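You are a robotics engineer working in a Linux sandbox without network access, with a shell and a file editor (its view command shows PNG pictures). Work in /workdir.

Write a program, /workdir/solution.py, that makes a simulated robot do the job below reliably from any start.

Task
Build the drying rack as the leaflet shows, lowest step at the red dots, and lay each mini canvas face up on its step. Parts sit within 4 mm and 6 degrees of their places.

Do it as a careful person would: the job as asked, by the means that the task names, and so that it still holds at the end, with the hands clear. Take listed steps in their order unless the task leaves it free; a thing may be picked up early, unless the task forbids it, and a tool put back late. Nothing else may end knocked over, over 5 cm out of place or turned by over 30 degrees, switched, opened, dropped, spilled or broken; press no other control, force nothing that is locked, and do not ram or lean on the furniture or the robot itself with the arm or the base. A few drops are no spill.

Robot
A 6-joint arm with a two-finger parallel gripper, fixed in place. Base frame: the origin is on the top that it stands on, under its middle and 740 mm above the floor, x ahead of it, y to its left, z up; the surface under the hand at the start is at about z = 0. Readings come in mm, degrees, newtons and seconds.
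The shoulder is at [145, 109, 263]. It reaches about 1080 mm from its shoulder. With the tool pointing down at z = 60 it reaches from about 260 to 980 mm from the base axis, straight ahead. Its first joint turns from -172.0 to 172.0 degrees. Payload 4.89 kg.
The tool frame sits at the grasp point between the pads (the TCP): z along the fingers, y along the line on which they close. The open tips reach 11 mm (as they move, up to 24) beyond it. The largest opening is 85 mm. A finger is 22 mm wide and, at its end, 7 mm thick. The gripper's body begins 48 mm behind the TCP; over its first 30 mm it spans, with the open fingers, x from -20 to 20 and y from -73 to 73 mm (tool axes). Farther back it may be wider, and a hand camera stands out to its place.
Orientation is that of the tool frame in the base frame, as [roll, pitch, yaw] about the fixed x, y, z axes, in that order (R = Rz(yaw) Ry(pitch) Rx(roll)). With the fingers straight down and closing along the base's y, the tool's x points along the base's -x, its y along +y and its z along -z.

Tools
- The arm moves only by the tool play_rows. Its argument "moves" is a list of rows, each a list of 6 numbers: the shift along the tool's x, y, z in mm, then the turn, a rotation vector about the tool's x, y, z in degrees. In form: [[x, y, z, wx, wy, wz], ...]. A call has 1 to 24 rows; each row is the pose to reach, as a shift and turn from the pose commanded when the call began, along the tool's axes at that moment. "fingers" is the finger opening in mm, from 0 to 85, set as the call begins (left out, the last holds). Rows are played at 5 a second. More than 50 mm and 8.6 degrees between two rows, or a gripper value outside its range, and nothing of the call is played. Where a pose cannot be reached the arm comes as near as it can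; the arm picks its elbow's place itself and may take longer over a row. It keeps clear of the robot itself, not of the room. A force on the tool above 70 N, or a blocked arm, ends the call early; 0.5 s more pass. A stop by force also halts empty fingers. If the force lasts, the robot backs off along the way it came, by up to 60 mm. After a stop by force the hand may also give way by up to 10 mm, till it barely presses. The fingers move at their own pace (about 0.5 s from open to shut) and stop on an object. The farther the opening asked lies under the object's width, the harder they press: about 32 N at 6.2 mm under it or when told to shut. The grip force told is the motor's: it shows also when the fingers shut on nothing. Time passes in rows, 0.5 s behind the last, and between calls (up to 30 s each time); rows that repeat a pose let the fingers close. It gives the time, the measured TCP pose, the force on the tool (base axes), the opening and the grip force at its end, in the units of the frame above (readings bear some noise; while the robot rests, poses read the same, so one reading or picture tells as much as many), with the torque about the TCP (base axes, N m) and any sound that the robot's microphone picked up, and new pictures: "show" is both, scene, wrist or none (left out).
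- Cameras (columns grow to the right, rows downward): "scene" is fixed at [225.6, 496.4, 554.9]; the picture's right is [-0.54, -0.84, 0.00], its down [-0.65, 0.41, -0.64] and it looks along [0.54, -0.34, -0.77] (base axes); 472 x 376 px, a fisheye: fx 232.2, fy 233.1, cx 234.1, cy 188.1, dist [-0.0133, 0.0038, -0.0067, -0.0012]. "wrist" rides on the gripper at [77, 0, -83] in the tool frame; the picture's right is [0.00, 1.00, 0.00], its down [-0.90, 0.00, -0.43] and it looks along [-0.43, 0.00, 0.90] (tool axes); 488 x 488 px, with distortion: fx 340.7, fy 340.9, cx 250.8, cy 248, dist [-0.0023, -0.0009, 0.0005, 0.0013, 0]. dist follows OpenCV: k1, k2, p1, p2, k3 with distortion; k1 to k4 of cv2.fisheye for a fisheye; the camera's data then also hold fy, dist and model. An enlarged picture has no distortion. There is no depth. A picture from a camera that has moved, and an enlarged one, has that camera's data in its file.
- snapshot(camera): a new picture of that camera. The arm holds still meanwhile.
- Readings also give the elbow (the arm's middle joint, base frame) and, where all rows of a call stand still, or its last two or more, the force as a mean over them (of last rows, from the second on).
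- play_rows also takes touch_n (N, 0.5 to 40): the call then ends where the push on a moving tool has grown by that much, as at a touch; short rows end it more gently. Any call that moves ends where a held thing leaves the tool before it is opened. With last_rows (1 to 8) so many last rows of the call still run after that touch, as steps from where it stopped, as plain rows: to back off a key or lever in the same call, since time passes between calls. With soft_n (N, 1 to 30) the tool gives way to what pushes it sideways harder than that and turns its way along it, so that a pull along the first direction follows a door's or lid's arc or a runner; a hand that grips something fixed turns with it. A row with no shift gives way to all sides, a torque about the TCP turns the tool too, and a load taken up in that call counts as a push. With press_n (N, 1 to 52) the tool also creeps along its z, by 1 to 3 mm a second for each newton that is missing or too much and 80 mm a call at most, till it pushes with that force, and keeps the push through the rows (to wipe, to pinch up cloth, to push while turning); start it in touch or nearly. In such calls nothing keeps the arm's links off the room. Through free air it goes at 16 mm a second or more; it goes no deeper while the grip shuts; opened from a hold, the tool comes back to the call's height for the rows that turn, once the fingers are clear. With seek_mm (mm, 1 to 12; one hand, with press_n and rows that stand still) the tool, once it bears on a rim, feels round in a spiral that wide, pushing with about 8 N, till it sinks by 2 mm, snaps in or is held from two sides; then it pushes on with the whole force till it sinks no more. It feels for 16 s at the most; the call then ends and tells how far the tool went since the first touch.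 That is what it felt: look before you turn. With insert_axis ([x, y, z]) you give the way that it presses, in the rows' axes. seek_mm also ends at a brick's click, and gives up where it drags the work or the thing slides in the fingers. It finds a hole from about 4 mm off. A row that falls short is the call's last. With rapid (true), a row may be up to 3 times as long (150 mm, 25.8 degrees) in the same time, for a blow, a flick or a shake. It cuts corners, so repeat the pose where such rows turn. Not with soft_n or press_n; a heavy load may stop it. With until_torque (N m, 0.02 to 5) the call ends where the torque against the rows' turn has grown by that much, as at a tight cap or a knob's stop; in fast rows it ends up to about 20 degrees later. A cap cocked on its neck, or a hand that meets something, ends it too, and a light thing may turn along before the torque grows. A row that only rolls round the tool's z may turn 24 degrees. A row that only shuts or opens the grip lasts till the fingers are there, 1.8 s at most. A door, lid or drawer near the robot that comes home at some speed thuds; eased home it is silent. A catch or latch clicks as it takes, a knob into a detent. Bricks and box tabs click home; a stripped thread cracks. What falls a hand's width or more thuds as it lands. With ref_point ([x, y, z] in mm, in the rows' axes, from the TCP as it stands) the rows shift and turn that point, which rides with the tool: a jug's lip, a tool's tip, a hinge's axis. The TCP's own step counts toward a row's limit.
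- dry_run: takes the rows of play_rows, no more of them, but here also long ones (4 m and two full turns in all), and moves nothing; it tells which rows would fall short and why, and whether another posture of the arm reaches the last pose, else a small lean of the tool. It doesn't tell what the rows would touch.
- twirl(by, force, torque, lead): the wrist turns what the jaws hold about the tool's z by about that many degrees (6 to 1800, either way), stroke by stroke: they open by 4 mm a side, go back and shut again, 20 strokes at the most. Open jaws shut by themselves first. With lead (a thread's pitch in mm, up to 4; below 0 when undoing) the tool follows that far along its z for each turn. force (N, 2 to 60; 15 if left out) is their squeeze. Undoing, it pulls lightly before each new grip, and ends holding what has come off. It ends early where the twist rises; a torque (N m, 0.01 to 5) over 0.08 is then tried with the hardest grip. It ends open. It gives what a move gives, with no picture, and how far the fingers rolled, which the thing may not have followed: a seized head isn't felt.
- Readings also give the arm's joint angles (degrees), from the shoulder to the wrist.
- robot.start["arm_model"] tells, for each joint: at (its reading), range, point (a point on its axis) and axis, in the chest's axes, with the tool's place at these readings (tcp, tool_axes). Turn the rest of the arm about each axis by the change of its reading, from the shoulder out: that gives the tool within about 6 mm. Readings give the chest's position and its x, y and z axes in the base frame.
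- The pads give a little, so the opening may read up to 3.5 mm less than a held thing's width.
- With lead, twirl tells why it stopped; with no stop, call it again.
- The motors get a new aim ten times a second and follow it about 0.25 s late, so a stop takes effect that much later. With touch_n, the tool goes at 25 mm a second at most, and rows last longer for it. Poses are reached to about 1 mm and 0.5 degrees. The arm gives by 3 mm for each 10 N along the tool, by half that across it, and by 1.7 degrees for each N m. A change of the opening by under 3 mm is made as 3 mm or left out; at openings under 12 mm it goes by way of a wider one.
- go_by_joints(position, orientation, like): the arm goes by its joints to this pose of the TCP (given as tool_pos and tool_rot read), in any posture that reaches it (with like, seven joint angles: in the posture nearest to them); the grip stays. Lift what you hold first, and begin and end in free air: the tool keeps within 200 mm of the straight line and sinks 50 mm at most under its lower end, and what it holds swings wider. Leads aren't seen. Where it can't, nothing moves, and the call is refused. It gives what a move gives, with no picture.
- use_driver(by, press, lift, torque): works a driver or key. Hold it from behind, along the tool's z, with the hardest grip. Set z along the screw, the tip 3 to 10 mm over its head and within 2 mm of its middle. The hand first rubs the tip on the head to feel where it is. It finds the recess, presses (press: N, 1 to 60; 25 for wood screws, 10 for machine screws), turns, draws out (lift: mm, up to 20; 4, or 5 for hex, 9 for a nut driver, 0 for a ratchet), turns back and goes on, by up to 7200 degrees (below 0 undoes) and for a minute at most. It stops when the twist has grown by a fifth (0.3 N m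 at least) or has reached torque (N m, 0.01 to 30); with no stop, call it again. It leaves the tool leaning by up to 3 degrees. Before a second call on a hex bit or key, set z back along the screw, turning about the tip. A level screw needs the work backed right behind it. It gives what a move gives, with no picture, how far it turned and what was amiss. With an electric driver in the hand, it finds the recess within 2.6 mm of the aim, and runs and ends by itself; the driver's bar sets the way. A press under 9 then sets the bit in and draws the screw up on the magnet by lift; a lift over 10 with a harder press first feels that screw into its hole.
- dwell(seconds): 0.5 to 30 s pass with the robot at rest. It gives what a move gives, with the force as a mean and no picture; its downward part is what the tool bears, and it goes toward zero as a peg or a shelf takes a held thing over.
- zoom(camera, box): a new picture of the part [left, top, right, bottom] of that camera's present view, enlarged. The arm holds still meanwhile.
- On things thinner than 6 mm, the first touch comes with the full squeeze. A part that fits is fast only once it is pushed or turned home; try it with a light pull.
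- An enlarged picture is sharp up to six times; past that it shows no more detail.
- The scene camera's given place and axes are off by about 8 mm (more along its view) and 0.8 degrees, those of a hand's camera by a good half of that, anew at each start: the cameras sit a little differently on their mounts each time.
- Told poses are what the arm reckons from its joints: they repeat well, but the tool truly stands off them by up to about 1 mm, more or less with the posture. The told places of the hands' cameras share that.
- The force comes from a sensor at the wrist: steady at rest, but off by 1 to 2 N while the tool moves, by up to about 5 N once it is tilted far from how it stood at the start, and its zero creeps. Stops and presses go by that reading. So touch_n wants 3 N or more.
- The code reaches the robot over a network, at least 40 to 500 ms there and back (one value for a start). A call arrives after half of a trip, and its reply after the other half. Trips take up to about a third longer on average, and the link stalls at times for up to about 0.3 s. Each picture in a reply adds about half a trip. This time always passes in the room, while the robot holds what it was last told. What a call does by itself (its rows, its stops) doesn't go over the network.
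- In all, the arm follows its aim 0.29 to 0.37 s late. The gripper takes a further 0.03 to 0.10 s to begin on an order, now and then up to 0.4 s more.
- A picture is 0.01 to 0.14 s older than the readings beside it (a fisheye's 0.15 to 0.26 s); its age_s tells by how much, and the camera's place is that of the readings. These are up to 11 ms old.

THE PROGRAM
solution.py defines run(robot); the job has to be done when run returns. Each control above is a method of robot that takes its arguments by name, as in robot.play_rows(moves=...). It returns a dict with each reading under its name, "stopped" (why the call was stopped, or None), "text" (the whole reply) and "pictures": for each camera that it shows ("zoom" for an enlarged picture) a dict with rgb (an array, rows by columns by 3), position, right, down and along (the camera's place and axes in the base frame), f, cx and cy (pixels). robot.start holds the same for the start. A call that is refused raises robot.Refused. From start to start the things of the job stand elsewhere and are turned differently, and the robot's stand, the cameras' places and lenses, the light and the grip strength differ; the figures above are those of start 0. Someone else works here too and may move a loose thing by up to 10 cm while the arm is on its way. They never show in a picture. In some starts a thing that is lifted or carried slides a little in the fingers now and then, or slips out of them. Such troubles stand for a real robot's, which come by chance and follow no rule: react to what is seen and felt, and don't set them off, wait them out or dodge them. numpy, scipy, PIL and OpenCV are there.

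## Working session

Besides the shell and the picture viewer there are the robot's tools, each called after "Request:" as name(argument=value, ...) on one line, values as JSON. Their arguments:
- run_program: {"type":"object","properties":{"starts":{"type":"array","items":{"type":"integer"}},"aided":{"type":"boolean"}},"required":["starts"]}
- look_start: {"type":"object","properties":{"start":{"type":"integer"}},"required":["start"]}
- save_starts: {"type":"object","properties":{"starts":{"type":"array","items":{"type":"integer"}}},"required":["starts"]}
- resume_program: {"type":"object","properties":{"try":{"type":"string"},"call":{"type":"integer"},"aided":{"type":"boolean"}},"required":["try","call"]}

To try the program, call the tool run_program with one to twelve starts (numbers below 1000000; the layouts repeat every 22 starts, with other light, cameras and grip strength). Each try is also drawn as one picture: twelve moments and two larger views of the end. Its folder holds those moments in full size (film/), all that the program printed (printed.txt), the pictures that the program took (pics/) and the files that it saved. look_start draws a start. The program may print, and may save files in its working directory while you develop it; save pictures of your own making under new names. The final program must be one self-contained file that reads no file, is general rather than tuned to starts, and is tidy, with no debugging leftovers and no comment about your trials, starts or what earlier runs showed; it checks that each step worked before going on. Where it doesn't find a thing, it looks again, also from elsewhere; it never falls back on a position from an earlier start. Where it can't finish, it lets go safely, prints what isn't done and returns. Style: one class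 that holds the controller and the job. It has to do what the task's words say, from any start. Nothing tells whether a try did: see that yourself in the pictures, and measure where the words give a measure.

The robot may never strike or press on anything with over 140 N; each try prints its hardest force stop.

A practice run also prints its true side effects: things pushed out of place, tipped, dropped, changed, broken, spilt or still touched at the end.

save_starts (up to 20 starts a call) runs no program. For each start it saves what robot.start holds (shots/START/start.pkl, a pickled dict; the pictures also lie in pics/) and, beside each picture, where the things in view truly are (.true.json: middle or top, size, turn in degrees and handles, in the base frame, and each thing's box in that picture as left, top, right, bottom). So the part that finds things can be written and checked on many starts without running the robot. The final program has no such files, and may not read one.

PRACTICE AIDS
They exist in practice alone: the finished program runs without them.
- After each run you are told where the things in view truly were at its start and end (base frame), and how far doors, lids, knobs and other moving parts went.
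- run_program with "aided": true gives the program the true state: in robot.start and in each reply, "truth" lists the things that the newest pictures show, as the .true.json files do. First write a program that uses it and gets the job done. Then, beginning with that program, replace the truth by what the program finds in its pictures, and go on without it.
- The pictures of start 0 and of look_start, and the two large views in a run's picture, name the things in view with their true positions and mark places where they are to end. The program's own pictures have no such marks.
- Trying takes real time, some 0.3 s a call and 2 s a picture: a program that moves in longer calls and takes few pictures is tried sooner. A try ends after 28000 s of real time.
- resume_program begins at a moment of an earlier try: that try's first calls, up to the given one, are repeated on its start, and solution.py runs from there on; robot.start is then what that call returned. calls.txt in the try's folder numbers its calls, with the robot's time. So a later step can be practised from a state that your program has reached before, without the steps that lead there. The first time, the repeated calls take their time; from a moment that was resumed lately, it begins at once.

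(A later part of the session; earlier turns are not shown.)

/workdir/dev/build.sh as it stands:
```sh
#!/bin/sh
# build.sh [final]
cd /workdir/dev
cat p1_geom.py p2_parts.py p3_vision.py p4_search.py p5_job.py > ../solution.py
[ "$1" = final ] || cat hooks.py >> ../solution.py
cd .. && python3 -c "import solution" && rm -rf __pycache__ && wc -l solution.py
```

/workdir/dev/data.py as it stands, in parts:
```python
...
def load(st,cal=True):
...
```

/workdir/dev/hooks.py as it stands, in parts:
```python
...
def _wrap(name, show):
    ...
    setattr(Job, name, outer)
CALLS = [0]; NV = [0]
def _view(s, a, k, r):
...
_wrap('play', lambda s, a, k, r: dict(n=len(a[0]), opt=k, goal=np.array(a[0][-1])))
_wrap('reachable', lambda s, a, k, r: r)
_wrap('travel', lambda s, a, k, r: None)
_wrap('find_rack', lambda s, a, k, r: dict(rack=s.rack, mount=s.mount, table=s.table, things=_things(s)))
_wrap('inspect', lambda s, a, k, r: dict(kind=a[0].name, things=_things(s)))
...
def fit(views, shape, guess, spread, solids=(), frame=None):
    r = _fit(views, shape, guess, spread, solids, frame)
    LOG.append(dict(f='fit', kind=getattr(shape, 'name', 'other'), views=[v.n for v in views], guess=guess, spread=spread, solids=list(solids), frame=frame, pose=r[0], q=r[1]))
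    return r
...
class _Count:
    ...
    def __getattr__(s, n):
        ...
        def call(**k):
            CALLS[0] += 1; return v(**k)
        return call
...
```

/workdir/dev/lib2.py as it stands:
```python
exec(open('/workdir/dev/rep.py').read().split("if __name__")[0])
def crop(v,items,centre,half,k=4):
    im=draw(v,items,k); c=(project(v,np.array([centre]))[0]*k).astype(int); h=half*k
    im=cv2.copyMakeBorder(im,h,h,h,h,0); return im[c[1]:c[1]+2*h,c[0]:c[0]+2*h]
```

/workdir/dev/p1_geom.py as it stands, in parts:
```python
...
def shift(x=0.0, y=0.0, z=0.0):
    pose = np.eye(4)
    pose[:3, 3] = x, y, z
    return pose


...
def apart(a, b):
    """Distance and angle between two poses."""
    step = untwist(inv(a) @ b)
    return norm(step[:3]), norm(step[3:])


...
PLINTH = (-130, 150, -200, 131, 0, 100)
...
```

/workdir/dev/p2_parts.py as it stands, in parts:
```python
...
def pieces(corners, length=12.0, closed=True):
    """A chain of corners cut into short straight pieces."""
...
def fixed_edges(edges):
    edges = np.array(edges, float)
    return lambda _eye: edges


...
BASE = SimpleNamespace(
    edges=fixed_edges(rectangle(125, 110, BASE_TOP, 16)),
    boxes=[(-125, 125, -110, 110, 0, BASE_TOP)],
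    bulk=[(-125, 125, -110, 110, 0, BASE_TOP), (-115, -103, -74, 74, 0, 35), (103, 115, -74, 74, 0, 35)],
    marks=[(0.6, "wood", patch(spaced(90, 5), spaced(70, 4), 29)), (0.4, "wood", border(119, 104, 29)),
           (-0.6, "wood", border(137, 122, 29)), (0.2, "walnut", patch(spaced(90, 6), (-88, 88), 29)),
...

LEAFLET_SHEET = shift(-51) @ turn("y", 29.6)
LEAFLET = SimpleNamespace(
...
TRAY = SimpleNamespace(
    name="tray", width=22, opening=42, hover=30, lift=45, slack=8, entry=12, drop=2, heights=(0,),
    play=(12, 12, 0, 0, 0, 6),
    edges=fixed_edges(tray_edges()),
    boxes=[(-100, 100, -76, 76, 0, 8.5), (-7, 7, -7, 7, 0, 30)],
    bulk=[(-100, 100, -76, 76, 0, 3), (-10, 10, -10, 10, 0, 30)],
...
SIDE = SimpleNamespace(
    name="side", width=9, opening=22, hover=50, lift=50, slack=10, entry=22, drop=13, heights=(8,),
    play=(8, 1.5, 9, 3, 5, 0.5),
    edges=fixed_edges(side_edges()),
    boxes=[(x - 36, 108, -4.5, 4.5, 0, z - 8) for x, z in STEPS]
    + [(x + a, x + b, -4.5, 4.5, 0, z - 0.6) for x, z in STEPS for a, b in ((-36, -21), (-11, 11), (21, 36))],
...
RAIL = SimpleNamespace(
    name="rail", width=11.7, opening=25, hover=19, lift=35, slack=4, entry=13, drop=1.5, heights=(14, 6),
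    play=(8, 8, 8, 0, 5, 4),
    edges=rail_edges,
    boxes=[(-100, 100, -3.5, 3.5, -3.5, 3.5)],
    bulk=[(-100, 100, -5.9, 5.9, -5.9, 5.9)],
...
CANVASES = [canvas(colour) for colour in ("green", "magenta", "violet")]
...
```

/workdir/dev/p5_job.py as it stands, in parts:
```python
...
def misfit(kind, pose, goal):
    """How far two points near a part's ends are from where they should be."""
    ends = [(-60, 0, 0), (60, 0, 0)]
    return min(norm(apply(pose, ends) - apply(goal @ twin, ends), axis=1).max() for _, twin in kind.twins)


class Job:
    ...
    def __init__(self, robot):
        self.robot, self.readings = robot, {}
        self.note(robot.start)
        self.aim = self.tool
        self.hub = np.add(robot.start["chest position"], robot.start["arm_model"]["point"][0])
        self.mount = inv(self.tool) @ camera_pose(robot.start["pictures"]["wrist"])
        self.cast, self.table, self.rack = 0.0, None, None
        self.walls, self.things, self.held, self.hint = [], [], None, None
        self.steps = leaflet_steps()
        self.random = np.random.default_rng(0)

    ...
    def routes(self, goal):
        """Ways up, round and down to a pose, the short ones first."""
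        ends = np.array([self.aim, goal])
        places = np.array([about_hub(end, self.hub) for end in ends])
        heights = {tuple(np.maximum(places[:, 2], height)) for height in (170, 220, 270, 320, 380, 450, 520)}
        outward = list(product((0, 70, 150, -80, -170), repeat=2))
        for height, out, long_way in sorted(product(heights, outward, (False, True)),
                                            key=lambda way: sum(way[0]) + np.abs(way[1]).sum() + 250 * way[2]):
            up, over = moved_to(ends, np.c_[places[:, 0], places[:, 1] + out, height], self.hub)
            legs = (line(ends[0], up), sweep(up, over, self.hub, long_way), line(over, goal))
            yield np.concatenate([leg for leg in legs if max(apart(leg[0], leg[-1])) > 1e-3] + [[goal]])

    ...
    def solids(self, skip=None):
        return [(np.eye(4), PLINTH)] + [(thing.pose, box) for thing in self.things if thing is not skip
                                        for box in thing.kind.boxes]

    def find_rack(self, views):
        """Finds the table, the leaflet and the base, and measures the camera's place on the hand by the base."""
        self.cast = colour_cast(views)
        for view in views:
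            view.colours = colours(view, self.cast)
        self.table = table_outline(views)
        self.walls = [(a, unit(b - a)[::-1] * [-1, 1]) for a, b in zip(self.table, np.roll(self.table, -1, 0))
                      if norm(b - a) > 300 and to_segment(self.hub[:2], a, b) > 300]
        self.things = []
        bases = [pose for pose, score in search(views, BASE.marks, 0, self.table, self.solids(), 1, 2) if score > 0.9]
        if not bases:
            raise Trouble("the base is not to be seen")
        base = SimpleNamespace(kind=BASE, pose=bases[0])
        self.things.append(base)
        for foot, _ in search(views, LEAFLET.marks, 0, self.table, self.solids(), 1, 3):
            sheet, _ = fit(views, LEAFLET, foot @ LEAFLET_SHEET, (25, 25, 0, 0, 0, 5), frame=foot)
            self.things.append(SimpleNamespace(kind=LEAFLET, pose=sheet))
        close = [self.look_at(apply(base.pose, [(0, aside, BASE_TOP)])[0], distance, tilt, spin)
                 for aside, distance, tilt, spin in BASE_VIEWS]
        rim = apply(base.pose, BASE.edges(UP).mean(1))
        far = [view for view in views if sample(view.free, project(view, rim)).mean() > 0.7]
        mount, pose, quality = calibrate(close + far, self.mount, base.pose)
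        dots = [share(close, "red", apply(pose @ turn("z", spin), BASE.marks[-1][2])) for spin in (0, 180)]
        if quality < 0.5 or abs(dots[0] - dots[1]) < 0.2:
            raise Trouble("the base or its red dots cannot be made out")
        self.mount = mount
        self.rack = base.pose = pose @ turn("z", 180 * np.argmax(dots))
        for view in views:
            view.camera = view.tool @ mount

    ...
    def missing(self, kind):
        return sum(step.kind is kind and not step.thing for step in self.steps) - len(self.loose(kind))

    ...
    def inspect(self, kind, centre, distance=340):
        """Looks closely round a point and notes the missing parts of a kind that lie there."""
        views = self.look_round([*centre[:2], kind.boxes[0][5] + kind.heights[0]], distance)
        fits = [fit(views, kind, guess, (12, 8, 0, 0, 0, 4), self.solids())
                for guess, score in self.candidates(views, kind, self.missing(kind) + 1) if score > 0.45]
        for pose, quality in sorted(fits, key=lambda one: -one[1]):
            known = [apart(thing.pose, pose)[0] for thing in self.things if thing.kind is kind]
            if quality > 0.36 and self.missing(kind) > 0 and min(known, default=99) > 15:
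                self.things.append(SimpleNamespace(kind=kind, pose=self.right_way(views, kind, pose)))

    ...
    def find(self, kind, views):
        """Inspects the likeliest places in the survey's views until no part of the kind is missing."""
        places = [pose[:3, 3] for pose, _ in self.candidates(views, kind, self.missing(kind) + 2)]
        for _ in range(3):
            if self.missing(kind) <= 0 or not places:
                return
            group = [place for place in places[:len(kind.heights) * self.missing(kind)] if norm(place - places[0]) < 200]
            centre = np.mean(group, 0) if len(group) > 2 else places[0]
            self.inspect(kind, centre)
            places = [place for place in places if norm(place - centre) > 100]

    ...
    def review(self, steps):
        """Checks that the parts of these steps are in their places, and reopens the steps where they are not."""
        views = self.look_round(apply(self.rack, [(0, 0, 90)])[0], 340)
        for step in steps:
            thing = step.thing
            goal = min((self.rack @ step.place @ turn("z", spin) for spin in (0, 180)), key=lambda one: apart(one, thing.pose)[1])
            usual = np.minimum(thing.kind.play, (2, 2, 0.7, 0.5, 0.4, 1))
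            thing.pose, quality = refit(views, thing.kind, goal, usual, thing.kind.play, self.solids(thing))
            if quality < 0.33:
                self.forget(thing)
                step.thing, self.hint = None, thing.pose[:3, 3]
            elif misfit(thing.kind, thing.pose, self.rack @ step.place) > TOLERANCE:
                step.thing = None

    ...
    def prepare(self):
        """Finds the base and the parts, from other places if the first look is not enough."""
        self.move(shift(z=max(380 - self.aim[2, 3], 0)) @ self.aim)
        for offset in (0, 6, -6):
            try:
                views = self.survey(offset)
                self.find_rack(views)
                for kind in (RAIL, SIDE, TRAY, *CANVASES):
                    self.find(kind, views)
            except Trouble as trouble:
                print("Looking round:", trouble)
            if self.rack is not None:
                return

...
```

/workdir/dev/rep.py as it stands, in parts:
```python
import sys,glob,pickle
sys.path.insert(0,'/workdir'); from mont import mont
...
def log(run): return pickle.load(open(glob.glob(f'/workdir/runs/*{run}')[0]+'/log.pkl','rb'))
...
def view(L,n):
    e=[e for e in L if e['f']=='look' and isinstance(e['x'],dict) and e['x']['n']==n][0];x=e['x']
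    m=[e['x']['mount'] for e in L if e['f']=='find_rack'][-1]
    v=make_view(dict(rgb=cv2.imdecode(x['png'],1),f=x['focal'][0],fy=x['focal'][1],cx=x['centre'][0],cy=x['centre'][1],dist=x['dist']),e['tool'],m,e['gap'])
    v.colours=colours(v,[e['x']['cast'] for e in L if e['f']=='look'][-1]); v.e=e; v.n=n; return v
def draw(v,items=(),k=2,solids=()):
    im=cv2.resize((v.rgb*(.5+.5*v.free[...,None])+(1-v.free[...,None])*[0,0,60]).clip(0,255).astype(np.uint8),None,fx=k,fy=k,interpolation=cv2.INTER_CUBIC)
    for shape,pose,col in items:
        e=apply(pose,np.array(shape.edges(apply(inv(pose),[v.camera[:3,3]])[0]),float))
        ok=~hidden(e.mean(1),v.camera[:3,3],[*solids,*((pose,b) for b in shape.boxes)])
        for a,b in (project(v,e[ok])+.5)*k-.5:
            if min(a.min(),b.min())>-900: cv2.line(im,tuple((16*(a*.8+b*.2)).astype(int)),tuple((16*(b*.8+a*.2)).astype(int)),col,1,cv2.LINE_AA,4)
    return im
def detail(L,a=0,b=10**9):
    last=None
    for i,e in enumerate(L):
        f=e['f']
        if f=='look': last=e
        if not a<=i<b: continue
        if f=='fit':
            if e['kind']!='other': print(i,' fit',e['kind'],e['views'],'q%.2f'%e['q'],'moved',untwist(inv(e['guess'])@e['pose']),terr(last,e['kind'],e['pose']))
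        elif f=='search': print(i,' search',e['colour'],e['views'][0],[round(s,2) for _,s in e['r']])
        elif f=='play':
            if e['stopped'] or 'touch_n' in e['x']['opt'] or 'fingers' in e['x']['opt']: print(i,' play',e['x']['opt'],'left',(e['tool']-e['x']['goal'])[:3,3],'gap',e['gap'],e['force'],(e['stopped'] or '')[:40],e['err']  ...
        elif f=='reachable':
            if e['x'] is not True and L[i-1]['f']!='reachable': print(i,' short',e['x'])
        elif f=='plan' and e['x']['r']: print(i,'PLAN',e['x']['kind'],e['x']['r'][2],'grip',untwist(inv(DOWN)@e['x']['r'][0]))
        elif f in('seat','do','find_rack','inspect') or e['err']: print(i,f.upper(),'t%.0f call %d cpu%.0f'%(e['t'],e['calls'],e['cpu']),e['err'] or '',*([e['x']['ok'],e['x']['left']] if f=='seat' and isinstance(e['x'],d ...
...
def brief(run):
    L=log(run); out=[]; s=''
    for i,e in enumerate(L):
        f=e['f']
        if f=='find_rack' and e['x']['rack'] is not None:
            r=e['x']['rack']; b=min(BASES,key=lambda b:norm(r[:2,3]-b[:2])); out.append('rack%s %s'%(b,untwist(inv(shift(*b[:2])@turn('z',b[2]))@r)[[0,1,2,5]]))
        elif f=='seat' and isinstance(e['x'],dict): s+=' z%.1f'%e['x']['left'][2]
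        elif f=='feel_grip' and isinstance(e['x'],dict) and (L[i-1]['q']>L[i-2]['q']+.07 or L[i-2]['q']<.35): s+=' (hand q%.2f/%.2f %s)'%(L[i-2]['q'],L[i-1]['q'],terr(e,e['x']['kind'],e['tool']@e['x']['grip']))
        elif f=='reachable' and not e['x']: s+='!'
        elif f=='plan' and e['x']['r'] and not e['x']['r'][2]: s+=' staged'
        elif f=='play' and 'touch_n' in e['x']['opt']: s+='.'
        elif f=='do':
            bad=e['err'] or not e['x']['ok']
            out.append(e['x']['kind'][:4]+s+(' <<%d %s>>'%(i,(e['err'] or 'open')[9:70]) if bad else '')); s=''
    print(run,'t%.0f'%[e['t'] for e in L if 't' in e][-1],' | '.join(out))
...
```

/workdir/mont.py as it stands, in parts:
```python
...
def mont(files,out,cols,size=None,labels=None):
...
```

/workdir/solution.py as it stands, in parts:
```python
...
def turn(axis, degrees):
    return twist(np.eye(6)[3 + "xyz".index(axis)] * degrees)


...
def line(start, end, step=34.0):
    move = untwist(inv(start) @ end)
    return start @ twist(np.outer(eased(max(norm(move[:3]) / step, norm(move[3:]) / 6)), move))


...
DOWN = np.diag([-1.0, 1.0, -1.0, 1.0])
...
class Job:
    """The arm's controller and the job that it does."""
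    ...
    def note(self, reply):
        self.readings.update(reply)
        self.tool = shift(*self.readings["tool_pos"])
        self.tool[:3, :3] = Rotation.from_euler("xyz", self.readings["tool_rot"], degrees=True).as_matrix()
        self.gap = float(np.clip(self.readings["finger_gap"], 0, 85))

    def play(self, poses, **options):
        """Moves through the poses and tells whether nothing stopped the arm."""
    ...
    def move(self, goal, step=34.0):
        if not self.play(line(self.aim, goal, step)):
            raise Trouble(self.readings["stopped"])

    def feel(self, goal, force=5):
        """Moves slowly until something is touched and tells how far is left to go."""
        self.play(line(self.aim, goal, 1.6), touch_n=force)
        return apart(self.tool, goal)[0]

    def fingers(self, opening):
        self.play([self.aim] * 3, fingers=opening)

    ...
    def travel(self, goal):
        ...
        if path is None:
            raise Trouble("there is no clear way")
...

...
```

View /workdir/pics/m.png

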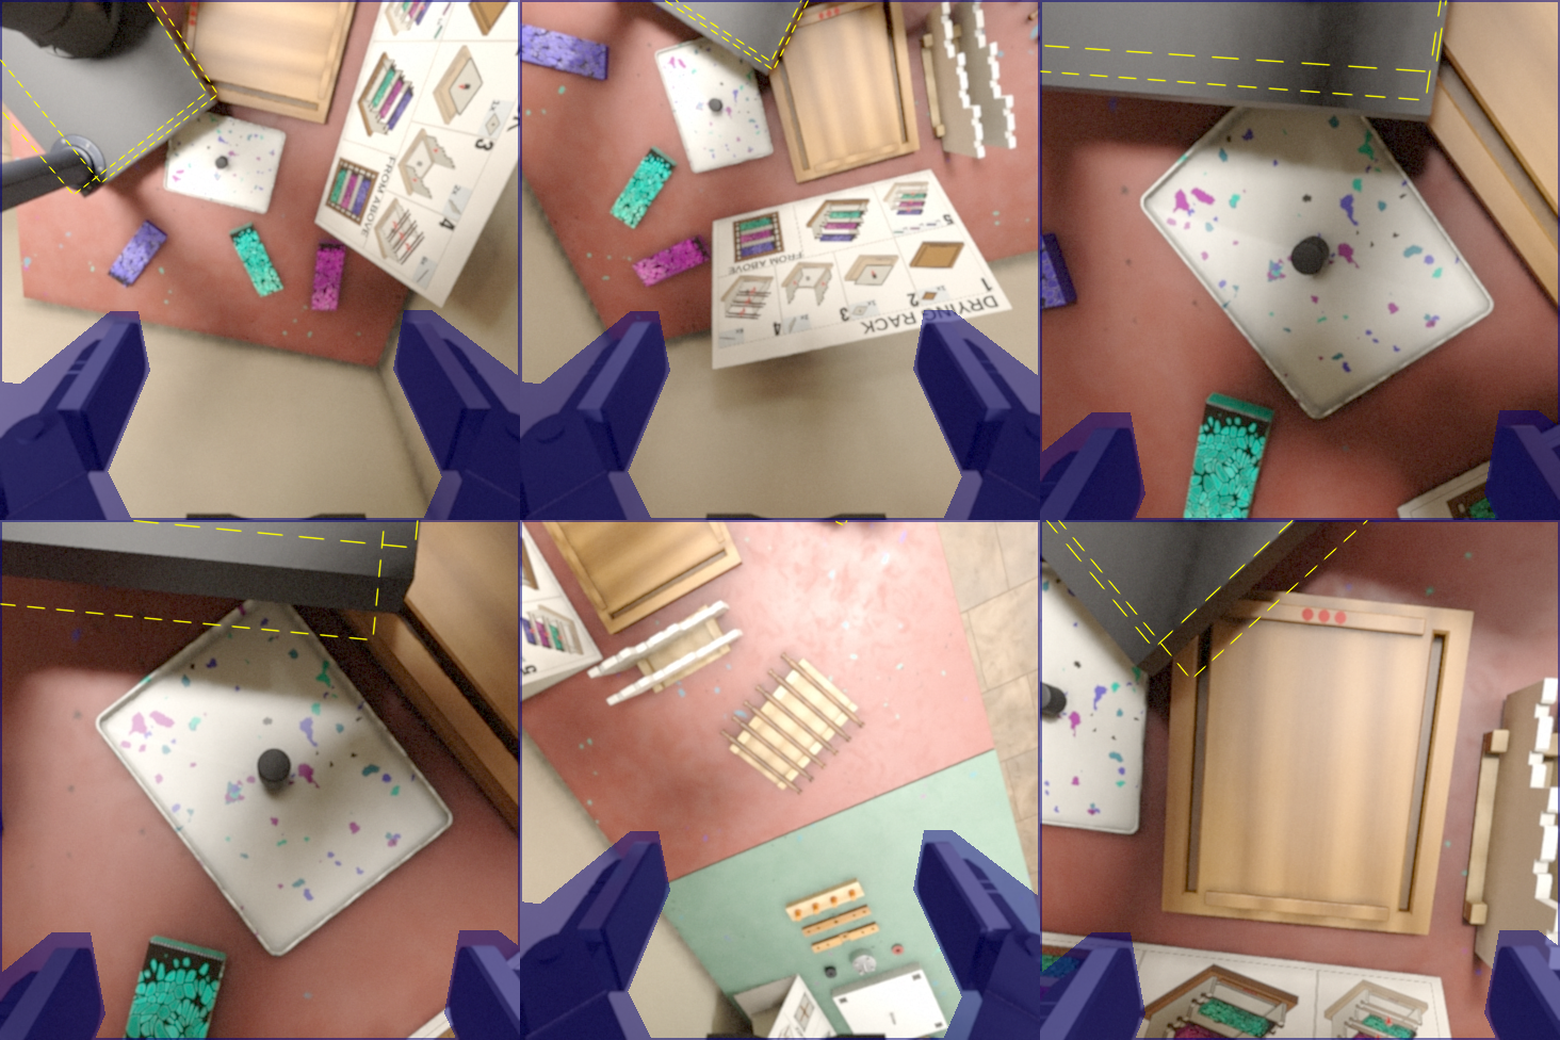

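View /workdir/pics/f.png

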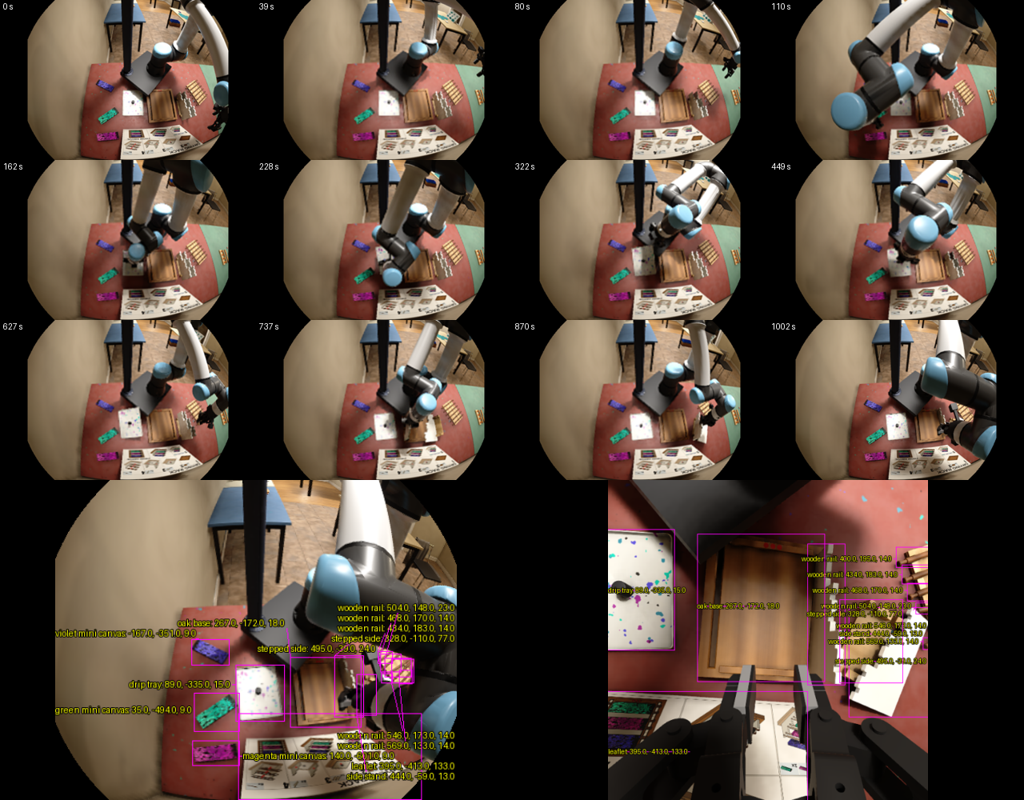

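```bash
cd /workdir && python3 - <<'EOF'
exec(open('/workdir/dev/lib2.py').read())
L=log('016_start17')
V=[view(L,n) for n in range(0,22)]
for v in V: v.rgb=(255*(v.rgb/255)**.55).astype(np.float32)
box=lambda x,y,h:SimpleNamespace(edges=fixed_edges([e for z in (0,-h) for e in pieces([(-150,0,z),(0,0,z),(0,150,z)],15,False)]),boxes=[(-300,0,0,300,-h,0)])
res=[]
for z in (100,120,140,160):
  for h in (20,30,40):
    T,q=fit(V,box(0,0,h),shift(152,-202,z),(10,10,12,0,0,0)); res.append((round(q,2),h,T[:3,3]))
for r in sorted(res,key=lambda r:-r[0])[:4]: print(r)
q,h,c=max(res,key=lambda r:r[0])
mont([draw(V[n],[(box(0,0,h),shift(*c),(255,255,0))],1) for n in (0,16,17,6,8,10)],'pics/m.png',3,450)
EOF
python3 - <<'EOF'
import json,glob
for s in range(20):
    t=json.load(open(f'/workdir/shots/{s}/pics/000_scene.true.json'))['things']
    print(s,[(x['name'][:4],*map(int,x['centre'][:2])) for x in t if x['name'] in('oak base','drip tray') or 'canvas' in x['name']])
EOF
```

```text
(np.float64(0.42), 30, array([ 151.3, -216.1,   97.9]))
(np.float64(0.4), 40, array([ 151. , -215.8,  100.6]))
(np.float64(0.38), 20, array([ 151.6, -216.6,  101.7]))
(np.float64(0.35), 20, array([ 151.7, -218.2,  121.7]))
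0 [('drip', 315, -144), ('gree', 357, -340), ('mage', 546, -328), ('viol', 236, -345), ('oak ', 310, 67)]
1 [('drip', 284, -355), ('gree', 382, -583), ('mage', 531, -543), ('viol', 209, -552), ('oak ', 310, -133)]
2 [('drip', 490, 1), ('gree', 696, -157), ('mage', 767, 45), ('viol', 406, -219)]
3 [('drip', 230, -359), ('gree', 365, -560), ('mage', 575, -435), ('viol', 131, -555), ('oak ', 310, -133)]
4 [('drip', 339, -154), ('gree', 333, -298), ('mage', 585, -345), ('viol', 128, -355), ('oak ', 310, 67)]
5 [('drip', 517, -116), ('gree', 737, -237), ('mage', 810, -135), ('viol', 583, -311), ('oak ', 384, 55)]
6 [('drip', 268, -362), ('gree', 289, -552), ('mage', 448, -569), ('viol', 206, -592), ('oak ', 310, -133)]
7 [('drip', 267, -355), ('gree', 314, -539), ('mage', 420, -619), ('viol', 149, -541), ('oak ', 310, -133)]
8 [('drip', 408, -123), ('mage', 708, 13), ('viol', 530, -318), ('oak ', 313, 125)]
9 [('drip', 483, -2), ('gree', 588, -174), ('mage', 714, -5), ('viol', 431, -247), ('oak ', 313, 125)]
10 [('drip', 467, -24), ('gree', 645, -169), ('mage', 764, 11), ('viol', 431, -302)]
11 [('drip', 468, -40), ('gree', 602, -167), ('mage', 722, -45), ('viol', 518, -297), ('oak ', 313, 125)]
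12 [('drip', 314, -171), ('gree', 353, -368), ('mage', 530, -374), ('oak ', 310, 67)]
13 [('drip', 304, -149), ('gree', 361, -368), ('mage', 577, -321), ('viol', 203, -368)]
14 [('drip', 358, -157), ('gree', 328, -414), ('mage', 459, -357), ('oak ', 310, 67)]
15 [('drip', 458, -53), ('gree', 628, -152), ('mage', 698, 34), ('viol', 501, -327), ('oak ', 313, 125)]
16 [('drip', 344, -148), ('gree', 325, -368), ('mage', 502, -397), ('viol', 144, -310), ('oak ', 310, 67)]
17 [('drip', 92, -297), ('gree', 35, -494), ('mage', 140, -601), ('viol', -167, -351), ('oak ', 267, -172)]
18 [('drip', 325, -549), ('gree', 295, -783), ('mage', 473, -730), ('viol', 92, -727), ('oak ', 310, -333)]
19 [('drip', 393, 31), ('gree', 563, -59), ('mage', 661, 32), ('viol', 462, -248), ('oak ', 243, 196)]
```

View /workdir/pics/m.png

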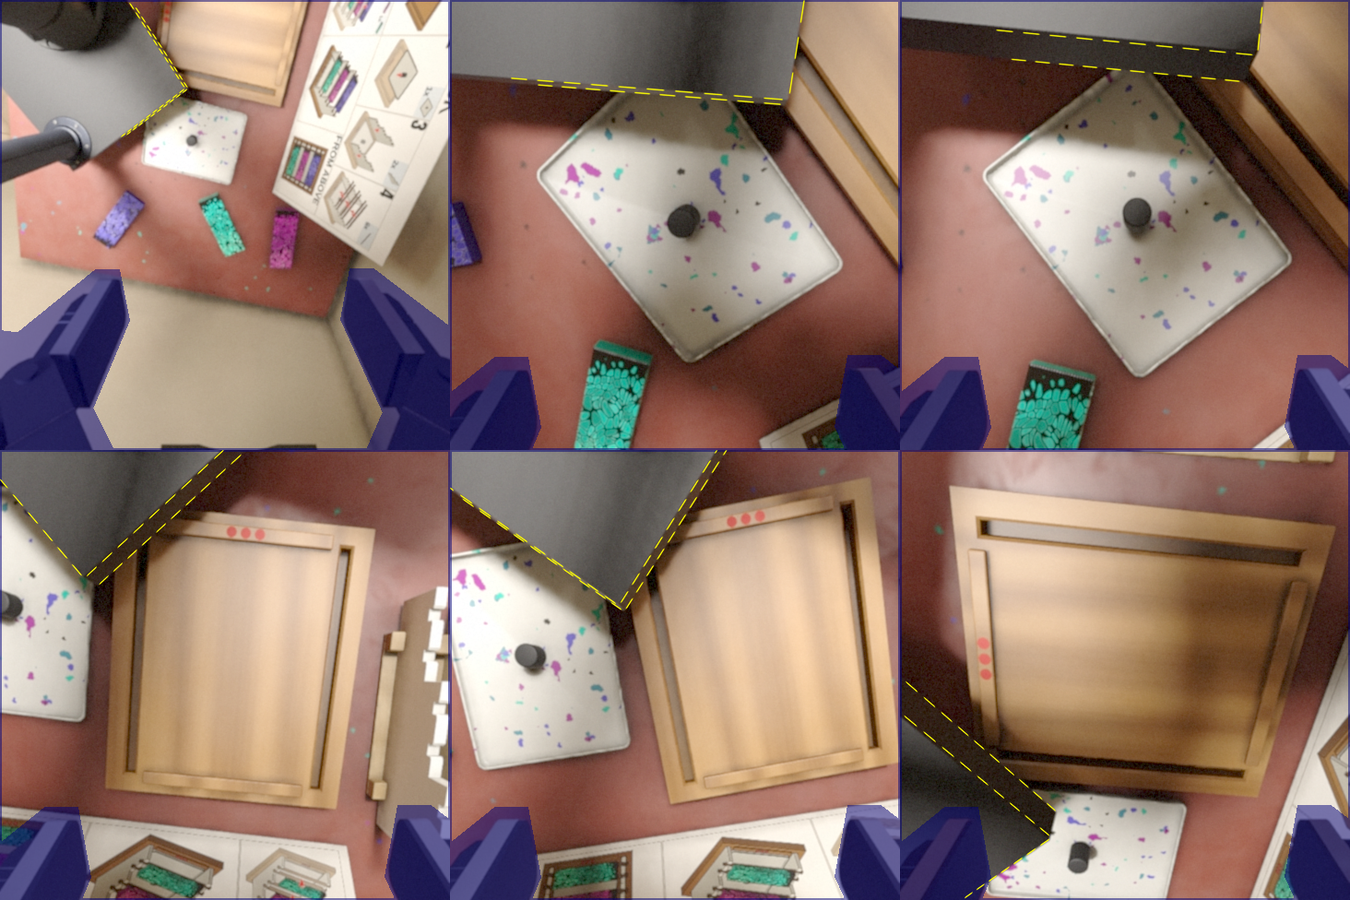

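```bash
cd /workdir && dev/build.sh final && cat >> solution.py <<'EOF'
def run(robot):
    j=Job.__new__(Job); j.robot=robot; j.readings={}; j.note(robot.start); j.aim=j.tool; j.hub=np.array([60,0,263.]); j.held=None; j.walls=[]; j.things=[]
    np.set_printoptions(precision=1,suppress=True)
    # tray is held, lifted 45: rise slowly until it touches
    z0=j.tool[2,3]-45
    for k in range(12):
        j.play(line(j.aim,shift(z=4)@j.aim,2)); r=robot.dwell(seconds=.5)
        print(round(j.tool[2,3]-z0,1),r['ft_force'][2],r['torque'][:2],end=' | ')
    j.move(shift(z=-30)@j.aim,5); j.feel(shift(z=z0-j.aim[2,3])@j.aim); j.fingers(42); j.move(shift(z=80)@j.aim); j.fingers(0)
    rack=shift(267,-172)@turn('z',-45); T=rack@shift(85,0,31.5+24)@turn('z',90)@DOWN
    j.travel(shift(z=80)@T); j.move(T,8)
    for f in (8,20):
        j.feel(rack@shift(45)@inv(rack)@T,f); print('push',f,(inv(rack)@j.tool)[:3,3],j.readings['stopped'] and 'stopped')
    j.move(T); j.move(shift(z=150)@T)
EOF
python3 - <<'EOF'
exec(open('/workdir/dev/lib2.py').read())
L=log('016_start17');print(L[176]['calls'])
EOF
```

```text
1125 solution.py
105
```

Request:
resume_program(try="016_start17", call=105)

```text
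start 17: the program ran to its end; ended at 255 s after 45 calls; force stops 0; side effects: none; picture: runs/017_start17/film.png
truly, at the start (base frame, mm): drip tray middle [92.0, -297.0, 15.0], turned -137.0 degrees; stepped side middle [434.0, -50.0, 72.0], turned -133.0 degrees; stepped side middle [404.0, -83.0, 72.0], turned -133.0 degrees; wooden rail middle [400.0, 195.0, 14.0], turned -110.0 degrees; wooden rail middle [434.0, 183.0, 14.0], turned -110.0 degrees; wooden rail middle [468.0, 170.0, 14.0], turned -110.0 degrees; wooden rail middle [501.0, 158.0, 14.0], turned -110.0 degrees; wooden rail middle [535.0, 145.0, 14.0], turned -110.0 degrees; wooden rail middle [569.0, 133.0, 14.0], turned -110.0 degrees; green mini canvas middle [35.0, -494.0, 9.0], turned -99.0 degrees; magenta mini canvas middle [140.0, -601.0, 9.0], turned -126.0 degrees; violet mini canvas middle [-167.0, -351.0, 9.0], turned 17.0 degrees; side stand middle [419.0, -67.0, 13.0], turned -133.0 degrees; leaflet middle [395.0, -413.0, 133.0], turned -136.0 degrees; oak base middle [267.0, -172.0, 18.0], turned -135.0 degrees; rail cradle middle [484.0, 164.0, 7.0], turned -20.0 degrees
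truly, at the end (base frame, mm): drip tray middle [92.0, -296.0, 15.0], turned -136.0 degrees; stepped side middle [434.0, -50.0, 72.0], turned -133.0 degrees; stepped side middle [404.0, -83.0, 72.0], turned -133.0 degrees; wooden rail middle [501.0, 158.0, 14.0], turned -110.0 degrees; wooden rail middle [569.0, 133.0, 14.0], turned -110.0 degrees; green mini canvas middle [35.0, -494.0, 9.0], turned -99.0 degrees; magenta mini canvas middle [140.0, -601.0, 9.0], turned -126.0 degrees; violet mini canvas middle [-167.0, -351.0, 9.0], turned 17.0 degrees; oak base middle [287.0, -193.0, 18.0], turned -135.0 degrees; leaflet middle [395.0, -413.0, 133.0], turned -136.0 degrees; side stand middle [419.0, -67.0, 13.0], turned -133.0 degrees
48.9 -1.5 [0.08, -0.11] | 52.9 -1.1 [0.02, -0.05] | 56.9 -1.3 [0.0, -0.06] | 60.5 -2.7 [-0.08, -0.06] | 64.0 -3.6 [-0.21, -0.01] | 68.0 -4.5 [-0.29, -0.01] | 71.6 -4.9 [-0.34, 0.05] | 75.3 -6.1 [-0.4, 0.08] | 79.3 -6.7 [-0.46, 0.13] | 83.4 -5.9 [-0.42, 0.09] | 87.7 -5.3 [-0.34, 0.11] | 91.5 -6.2 [-0.58, 0.13] | push 8 [97.8  0.5 54.9] stopped
push 20 [127.   -0.   56.7] None
```

```bash
cd /workdir
python3 - <<'EOF'
exec(open('/workdir/dev/lib2.py').read())
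L=log('016_start15')
for n in (12,39,40): print([t[1:3] for t in view(L,n).e['truth'] if t[0]=='wooden rail'])
mont([draw(view(L,39),[(RAIL,L[282]['guess'],(0,255,0))]),draw(view(L,40),[(RAIL,L[298]['pose'],(0,255,0))]),draw(view(L,41),[(RAIL,L[298]['pose'],(0,255,0))])],'pics/m.png',3,560)
EOF
python3 dev/rep.py 016_start15 299 325 | cut -c1-150
```

```text
[([-3.0, 403.0, 14.0], -64.0), ([29.0, 419.0, 14.0], -64.0), ([61.0, 434.0, 14.0], -64.0), ([94.0, 450.0, 14.0], -64.0), ([126.0, 466.0, 14.0], -64.0), ([159.0, 482.0, 14.0], -64.0)]
[([-3.0, 403.0, 14.0], -64.0), ([29.0, 419.0, 14.0], -64.0), ([61.0, 434.0, 14.0], -64.0), ([94.0, 450.0, 14.0], -64.0), ([126.0, 466.0, 14.0], -64.0), ([159.0, 482.0, 14.0], -64.0)]
[([-3.0, 403.0, 14.0], -64.0), ([29.0, 419.0, 14.0], -64.0), ([61.0, 434.0, 14.0], -64.0), ([94.0, 450.0, 14.0], -64.0), ([126.0, 466.0, 14.0], -64.0), ([159.0, 482.0, 14.0], -64.0)]
299  fit rail [40, 41] q0.29 moved [-6.3 -6.2 -0.   0.   0.  -1.1] [18.8 -0.7 -8.0 p0.0 y-0.1]
300 INSPECT t272 call 164 cpu1 
301 PLAN rail True grip [ -12.    -0.   -19.5   -0.    -0.  -180. ]
302  play {'fingers': 25} left [-0.2  0.   0. ] gap 25.6 [-1.5, 0.1, -0.2]  
308  fit rail [42] q0.43 moved [ 0.1 -0.3  0.  -0.   0.  -0.2] [0.4 -1.1 0.0 p0.0 y-0.2]
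310  play {'touch_n': 5} left [ 0.4 -0.2 -0.1] gap 25.6 [-0.2, -0.1, -0.1]  
311  play {'fingers': 4.699999999999999} left [ 0.4 -0.2 -0.2] gap 11.6 [-0.1, 0.1, -0.3]  
315  fit rail [43] q0.52 moved [-0.6 -0.6 -0.2 -0.1 -0.  -0.1] [-0.0 -0.2 0.0 p-0.0 y-0.2]
316  fit rail [43] q0.56 moved [-0.6 -0.7 -0.8 -0.1 -0.7 -0. ] [-0.0 -0.3 -0.6 p-0.7 y-0.1]
322  fit rail [44] q0.65 moved [-0.  -0.2 -0.  -0.  -0.   0.1] [-0.4 -1.1 -0.4 p-0.1 y-0.3]
323  fit rail [44] q0.65 moved [-0.  -0.2 -0.3 -0.  -0.1  0.1] [-0.4 -1.2 -0.6 p-0.3 y-0.2]
```

View /workdir/pics/m.png

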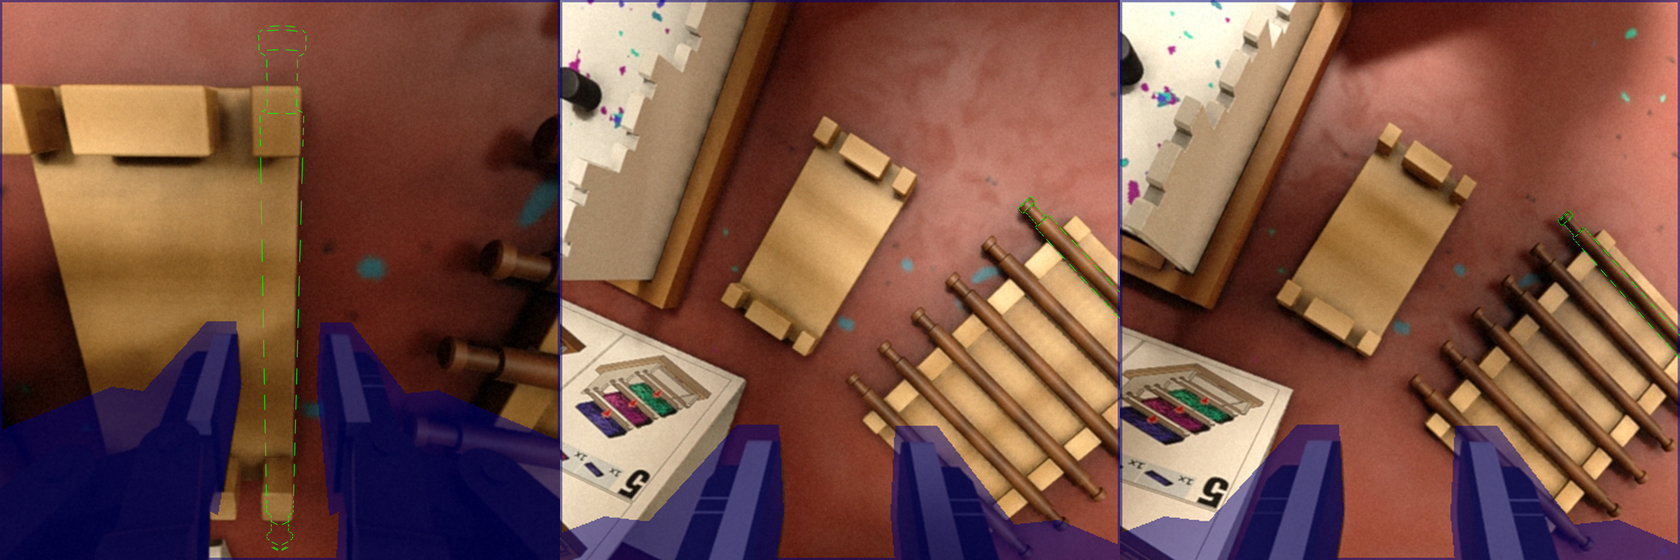

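```bash
cd /workdir && python3 - <<'EOF'
p=open('dev/p2_parts.py').read()
p=p.replace('LEAFLET_SHEET = ','STAND = SimpleNamespace(boxes=[(-130, 151, -216, 131, 68, 98)], bulk=[(-130, 151, -216, 131, 68, 98)])\n\nLEAFLET_SHEET = ')
open('dev/p2_parts.py','w').write(p)
p=open('dev/p5_job.py').read()
p=p.replace('''        return [(np.eye(4), PLINTH)] + [(thing.pose, box) for thing in self.things if thing is not skip
                                        for box in thing.kind.boxes]''','''        return [(thing.pose, box) for thing in self.things if thing is not skip for box in thing.kind.boxes]''')
p=p.replace("        self.things = []\n","        self.things = [SimpleNamespace(kind=STAND, pose=np.eye(4))]\n")
p=p.replace("self.cast, self.table, self.rack = 0.0, None, None","self.cast, self.table, self.base = 0.0, None, None")
p=p.replace('''        self.mount = mount
        self.rack = base.pose = pose @ turn("z", 180 * np.argmax(dots))''','''        self.mount, self.base = mount, base
        base.pose = pose @ turn("z", 180 * np.argmax(dots))''')
p=p.replace("self.rack is not None","self.base").replace("self.rack","self.base.pose")
p=p.replace('''        for step in steps:
            thing = step.thing
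''','''        pose, quality = fit(views, BASE, self.base.pose, (4, 4, 0, 0, 0, 1.5), self.solids(self.base))
        if quality > 0.45 and misfit(TRAY, pose, self.base.pose) > 1.2:
            self.base.pose = pose
        for step in steps:
            thing = step.thing
''')
p=p.replace("self.missing(kind) + 1) if score > 0.45]","self.missing(kind) + 2)\n                if score > 0.45 and norm(guess[:2, 3] - centre[:2]) < 0.38 * distance]")
p=p.replace("if quality > 0.36 and self.missing","if quality > 0.4 and self.missing").replace("(RAIL, SIDE, TRAY, *CANVASES)","(SIDE, RAIL, TRAY, *CANVASES)")
p=p.replace("(170, 220, 270, 320, 380, 450, 520)","(110, 150, 190, 230, 270, 320, 380, 450, 520)")
open('dev/p5_job.py','w').write(p)
p=open('dev/hooks.py').read().replace('rack=s.rack','rack=s.base and s.base.pose')
p=p.replace("_wrap('reachable', lambda s, a, k, r: r)","_wrap('reachable', lambda s, a, k, r: r or dict(text=LAST[0]['text'][:260], goal=a[0][-1]))").replace("CALLS[0] += 1; return v(**k)","CALLS[0] += 1; LAST[0] = v(**k); return LAST[0]").replace("CALLS = [0];","CALLS = [0]; LAST = [0];")
open('dev/hooks.py','w').write(p)
p=open('dev/rep.py').read().replace("elif f=='reachable' and not e['x']:","elif f=='reachable' and e['x'] is not True:").replace("print(i,' short',e['x'])","print(i,' short',e['x'] and e['x']['text'])")
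p=p.replace("(L[i-1]['q']>L[i-2]['q']+.07 or L[i-2]['q']<.35)","(L[i-1]['q']>L[i-2]['q']+.07 and apart(L[i-1]['guess'],L[i-1]['pose'])[0]>3 or max(L[i-2]['q'],L[i-1]['q'])<.4)")
p=p.replace("out.append(e['x']['kind'][:4]+s+","s=re.sub('!!+',lambda m:'!%d'%len(m[0]),s); out.append(e['x']['kind'][:4]+s+").replace("import sys,glob,pickle","import sys,glob,pickle,re")
open('dev/rep.py','w').write(p)
EOF
dev/build.sh
```

```text
1189 solution.py
```

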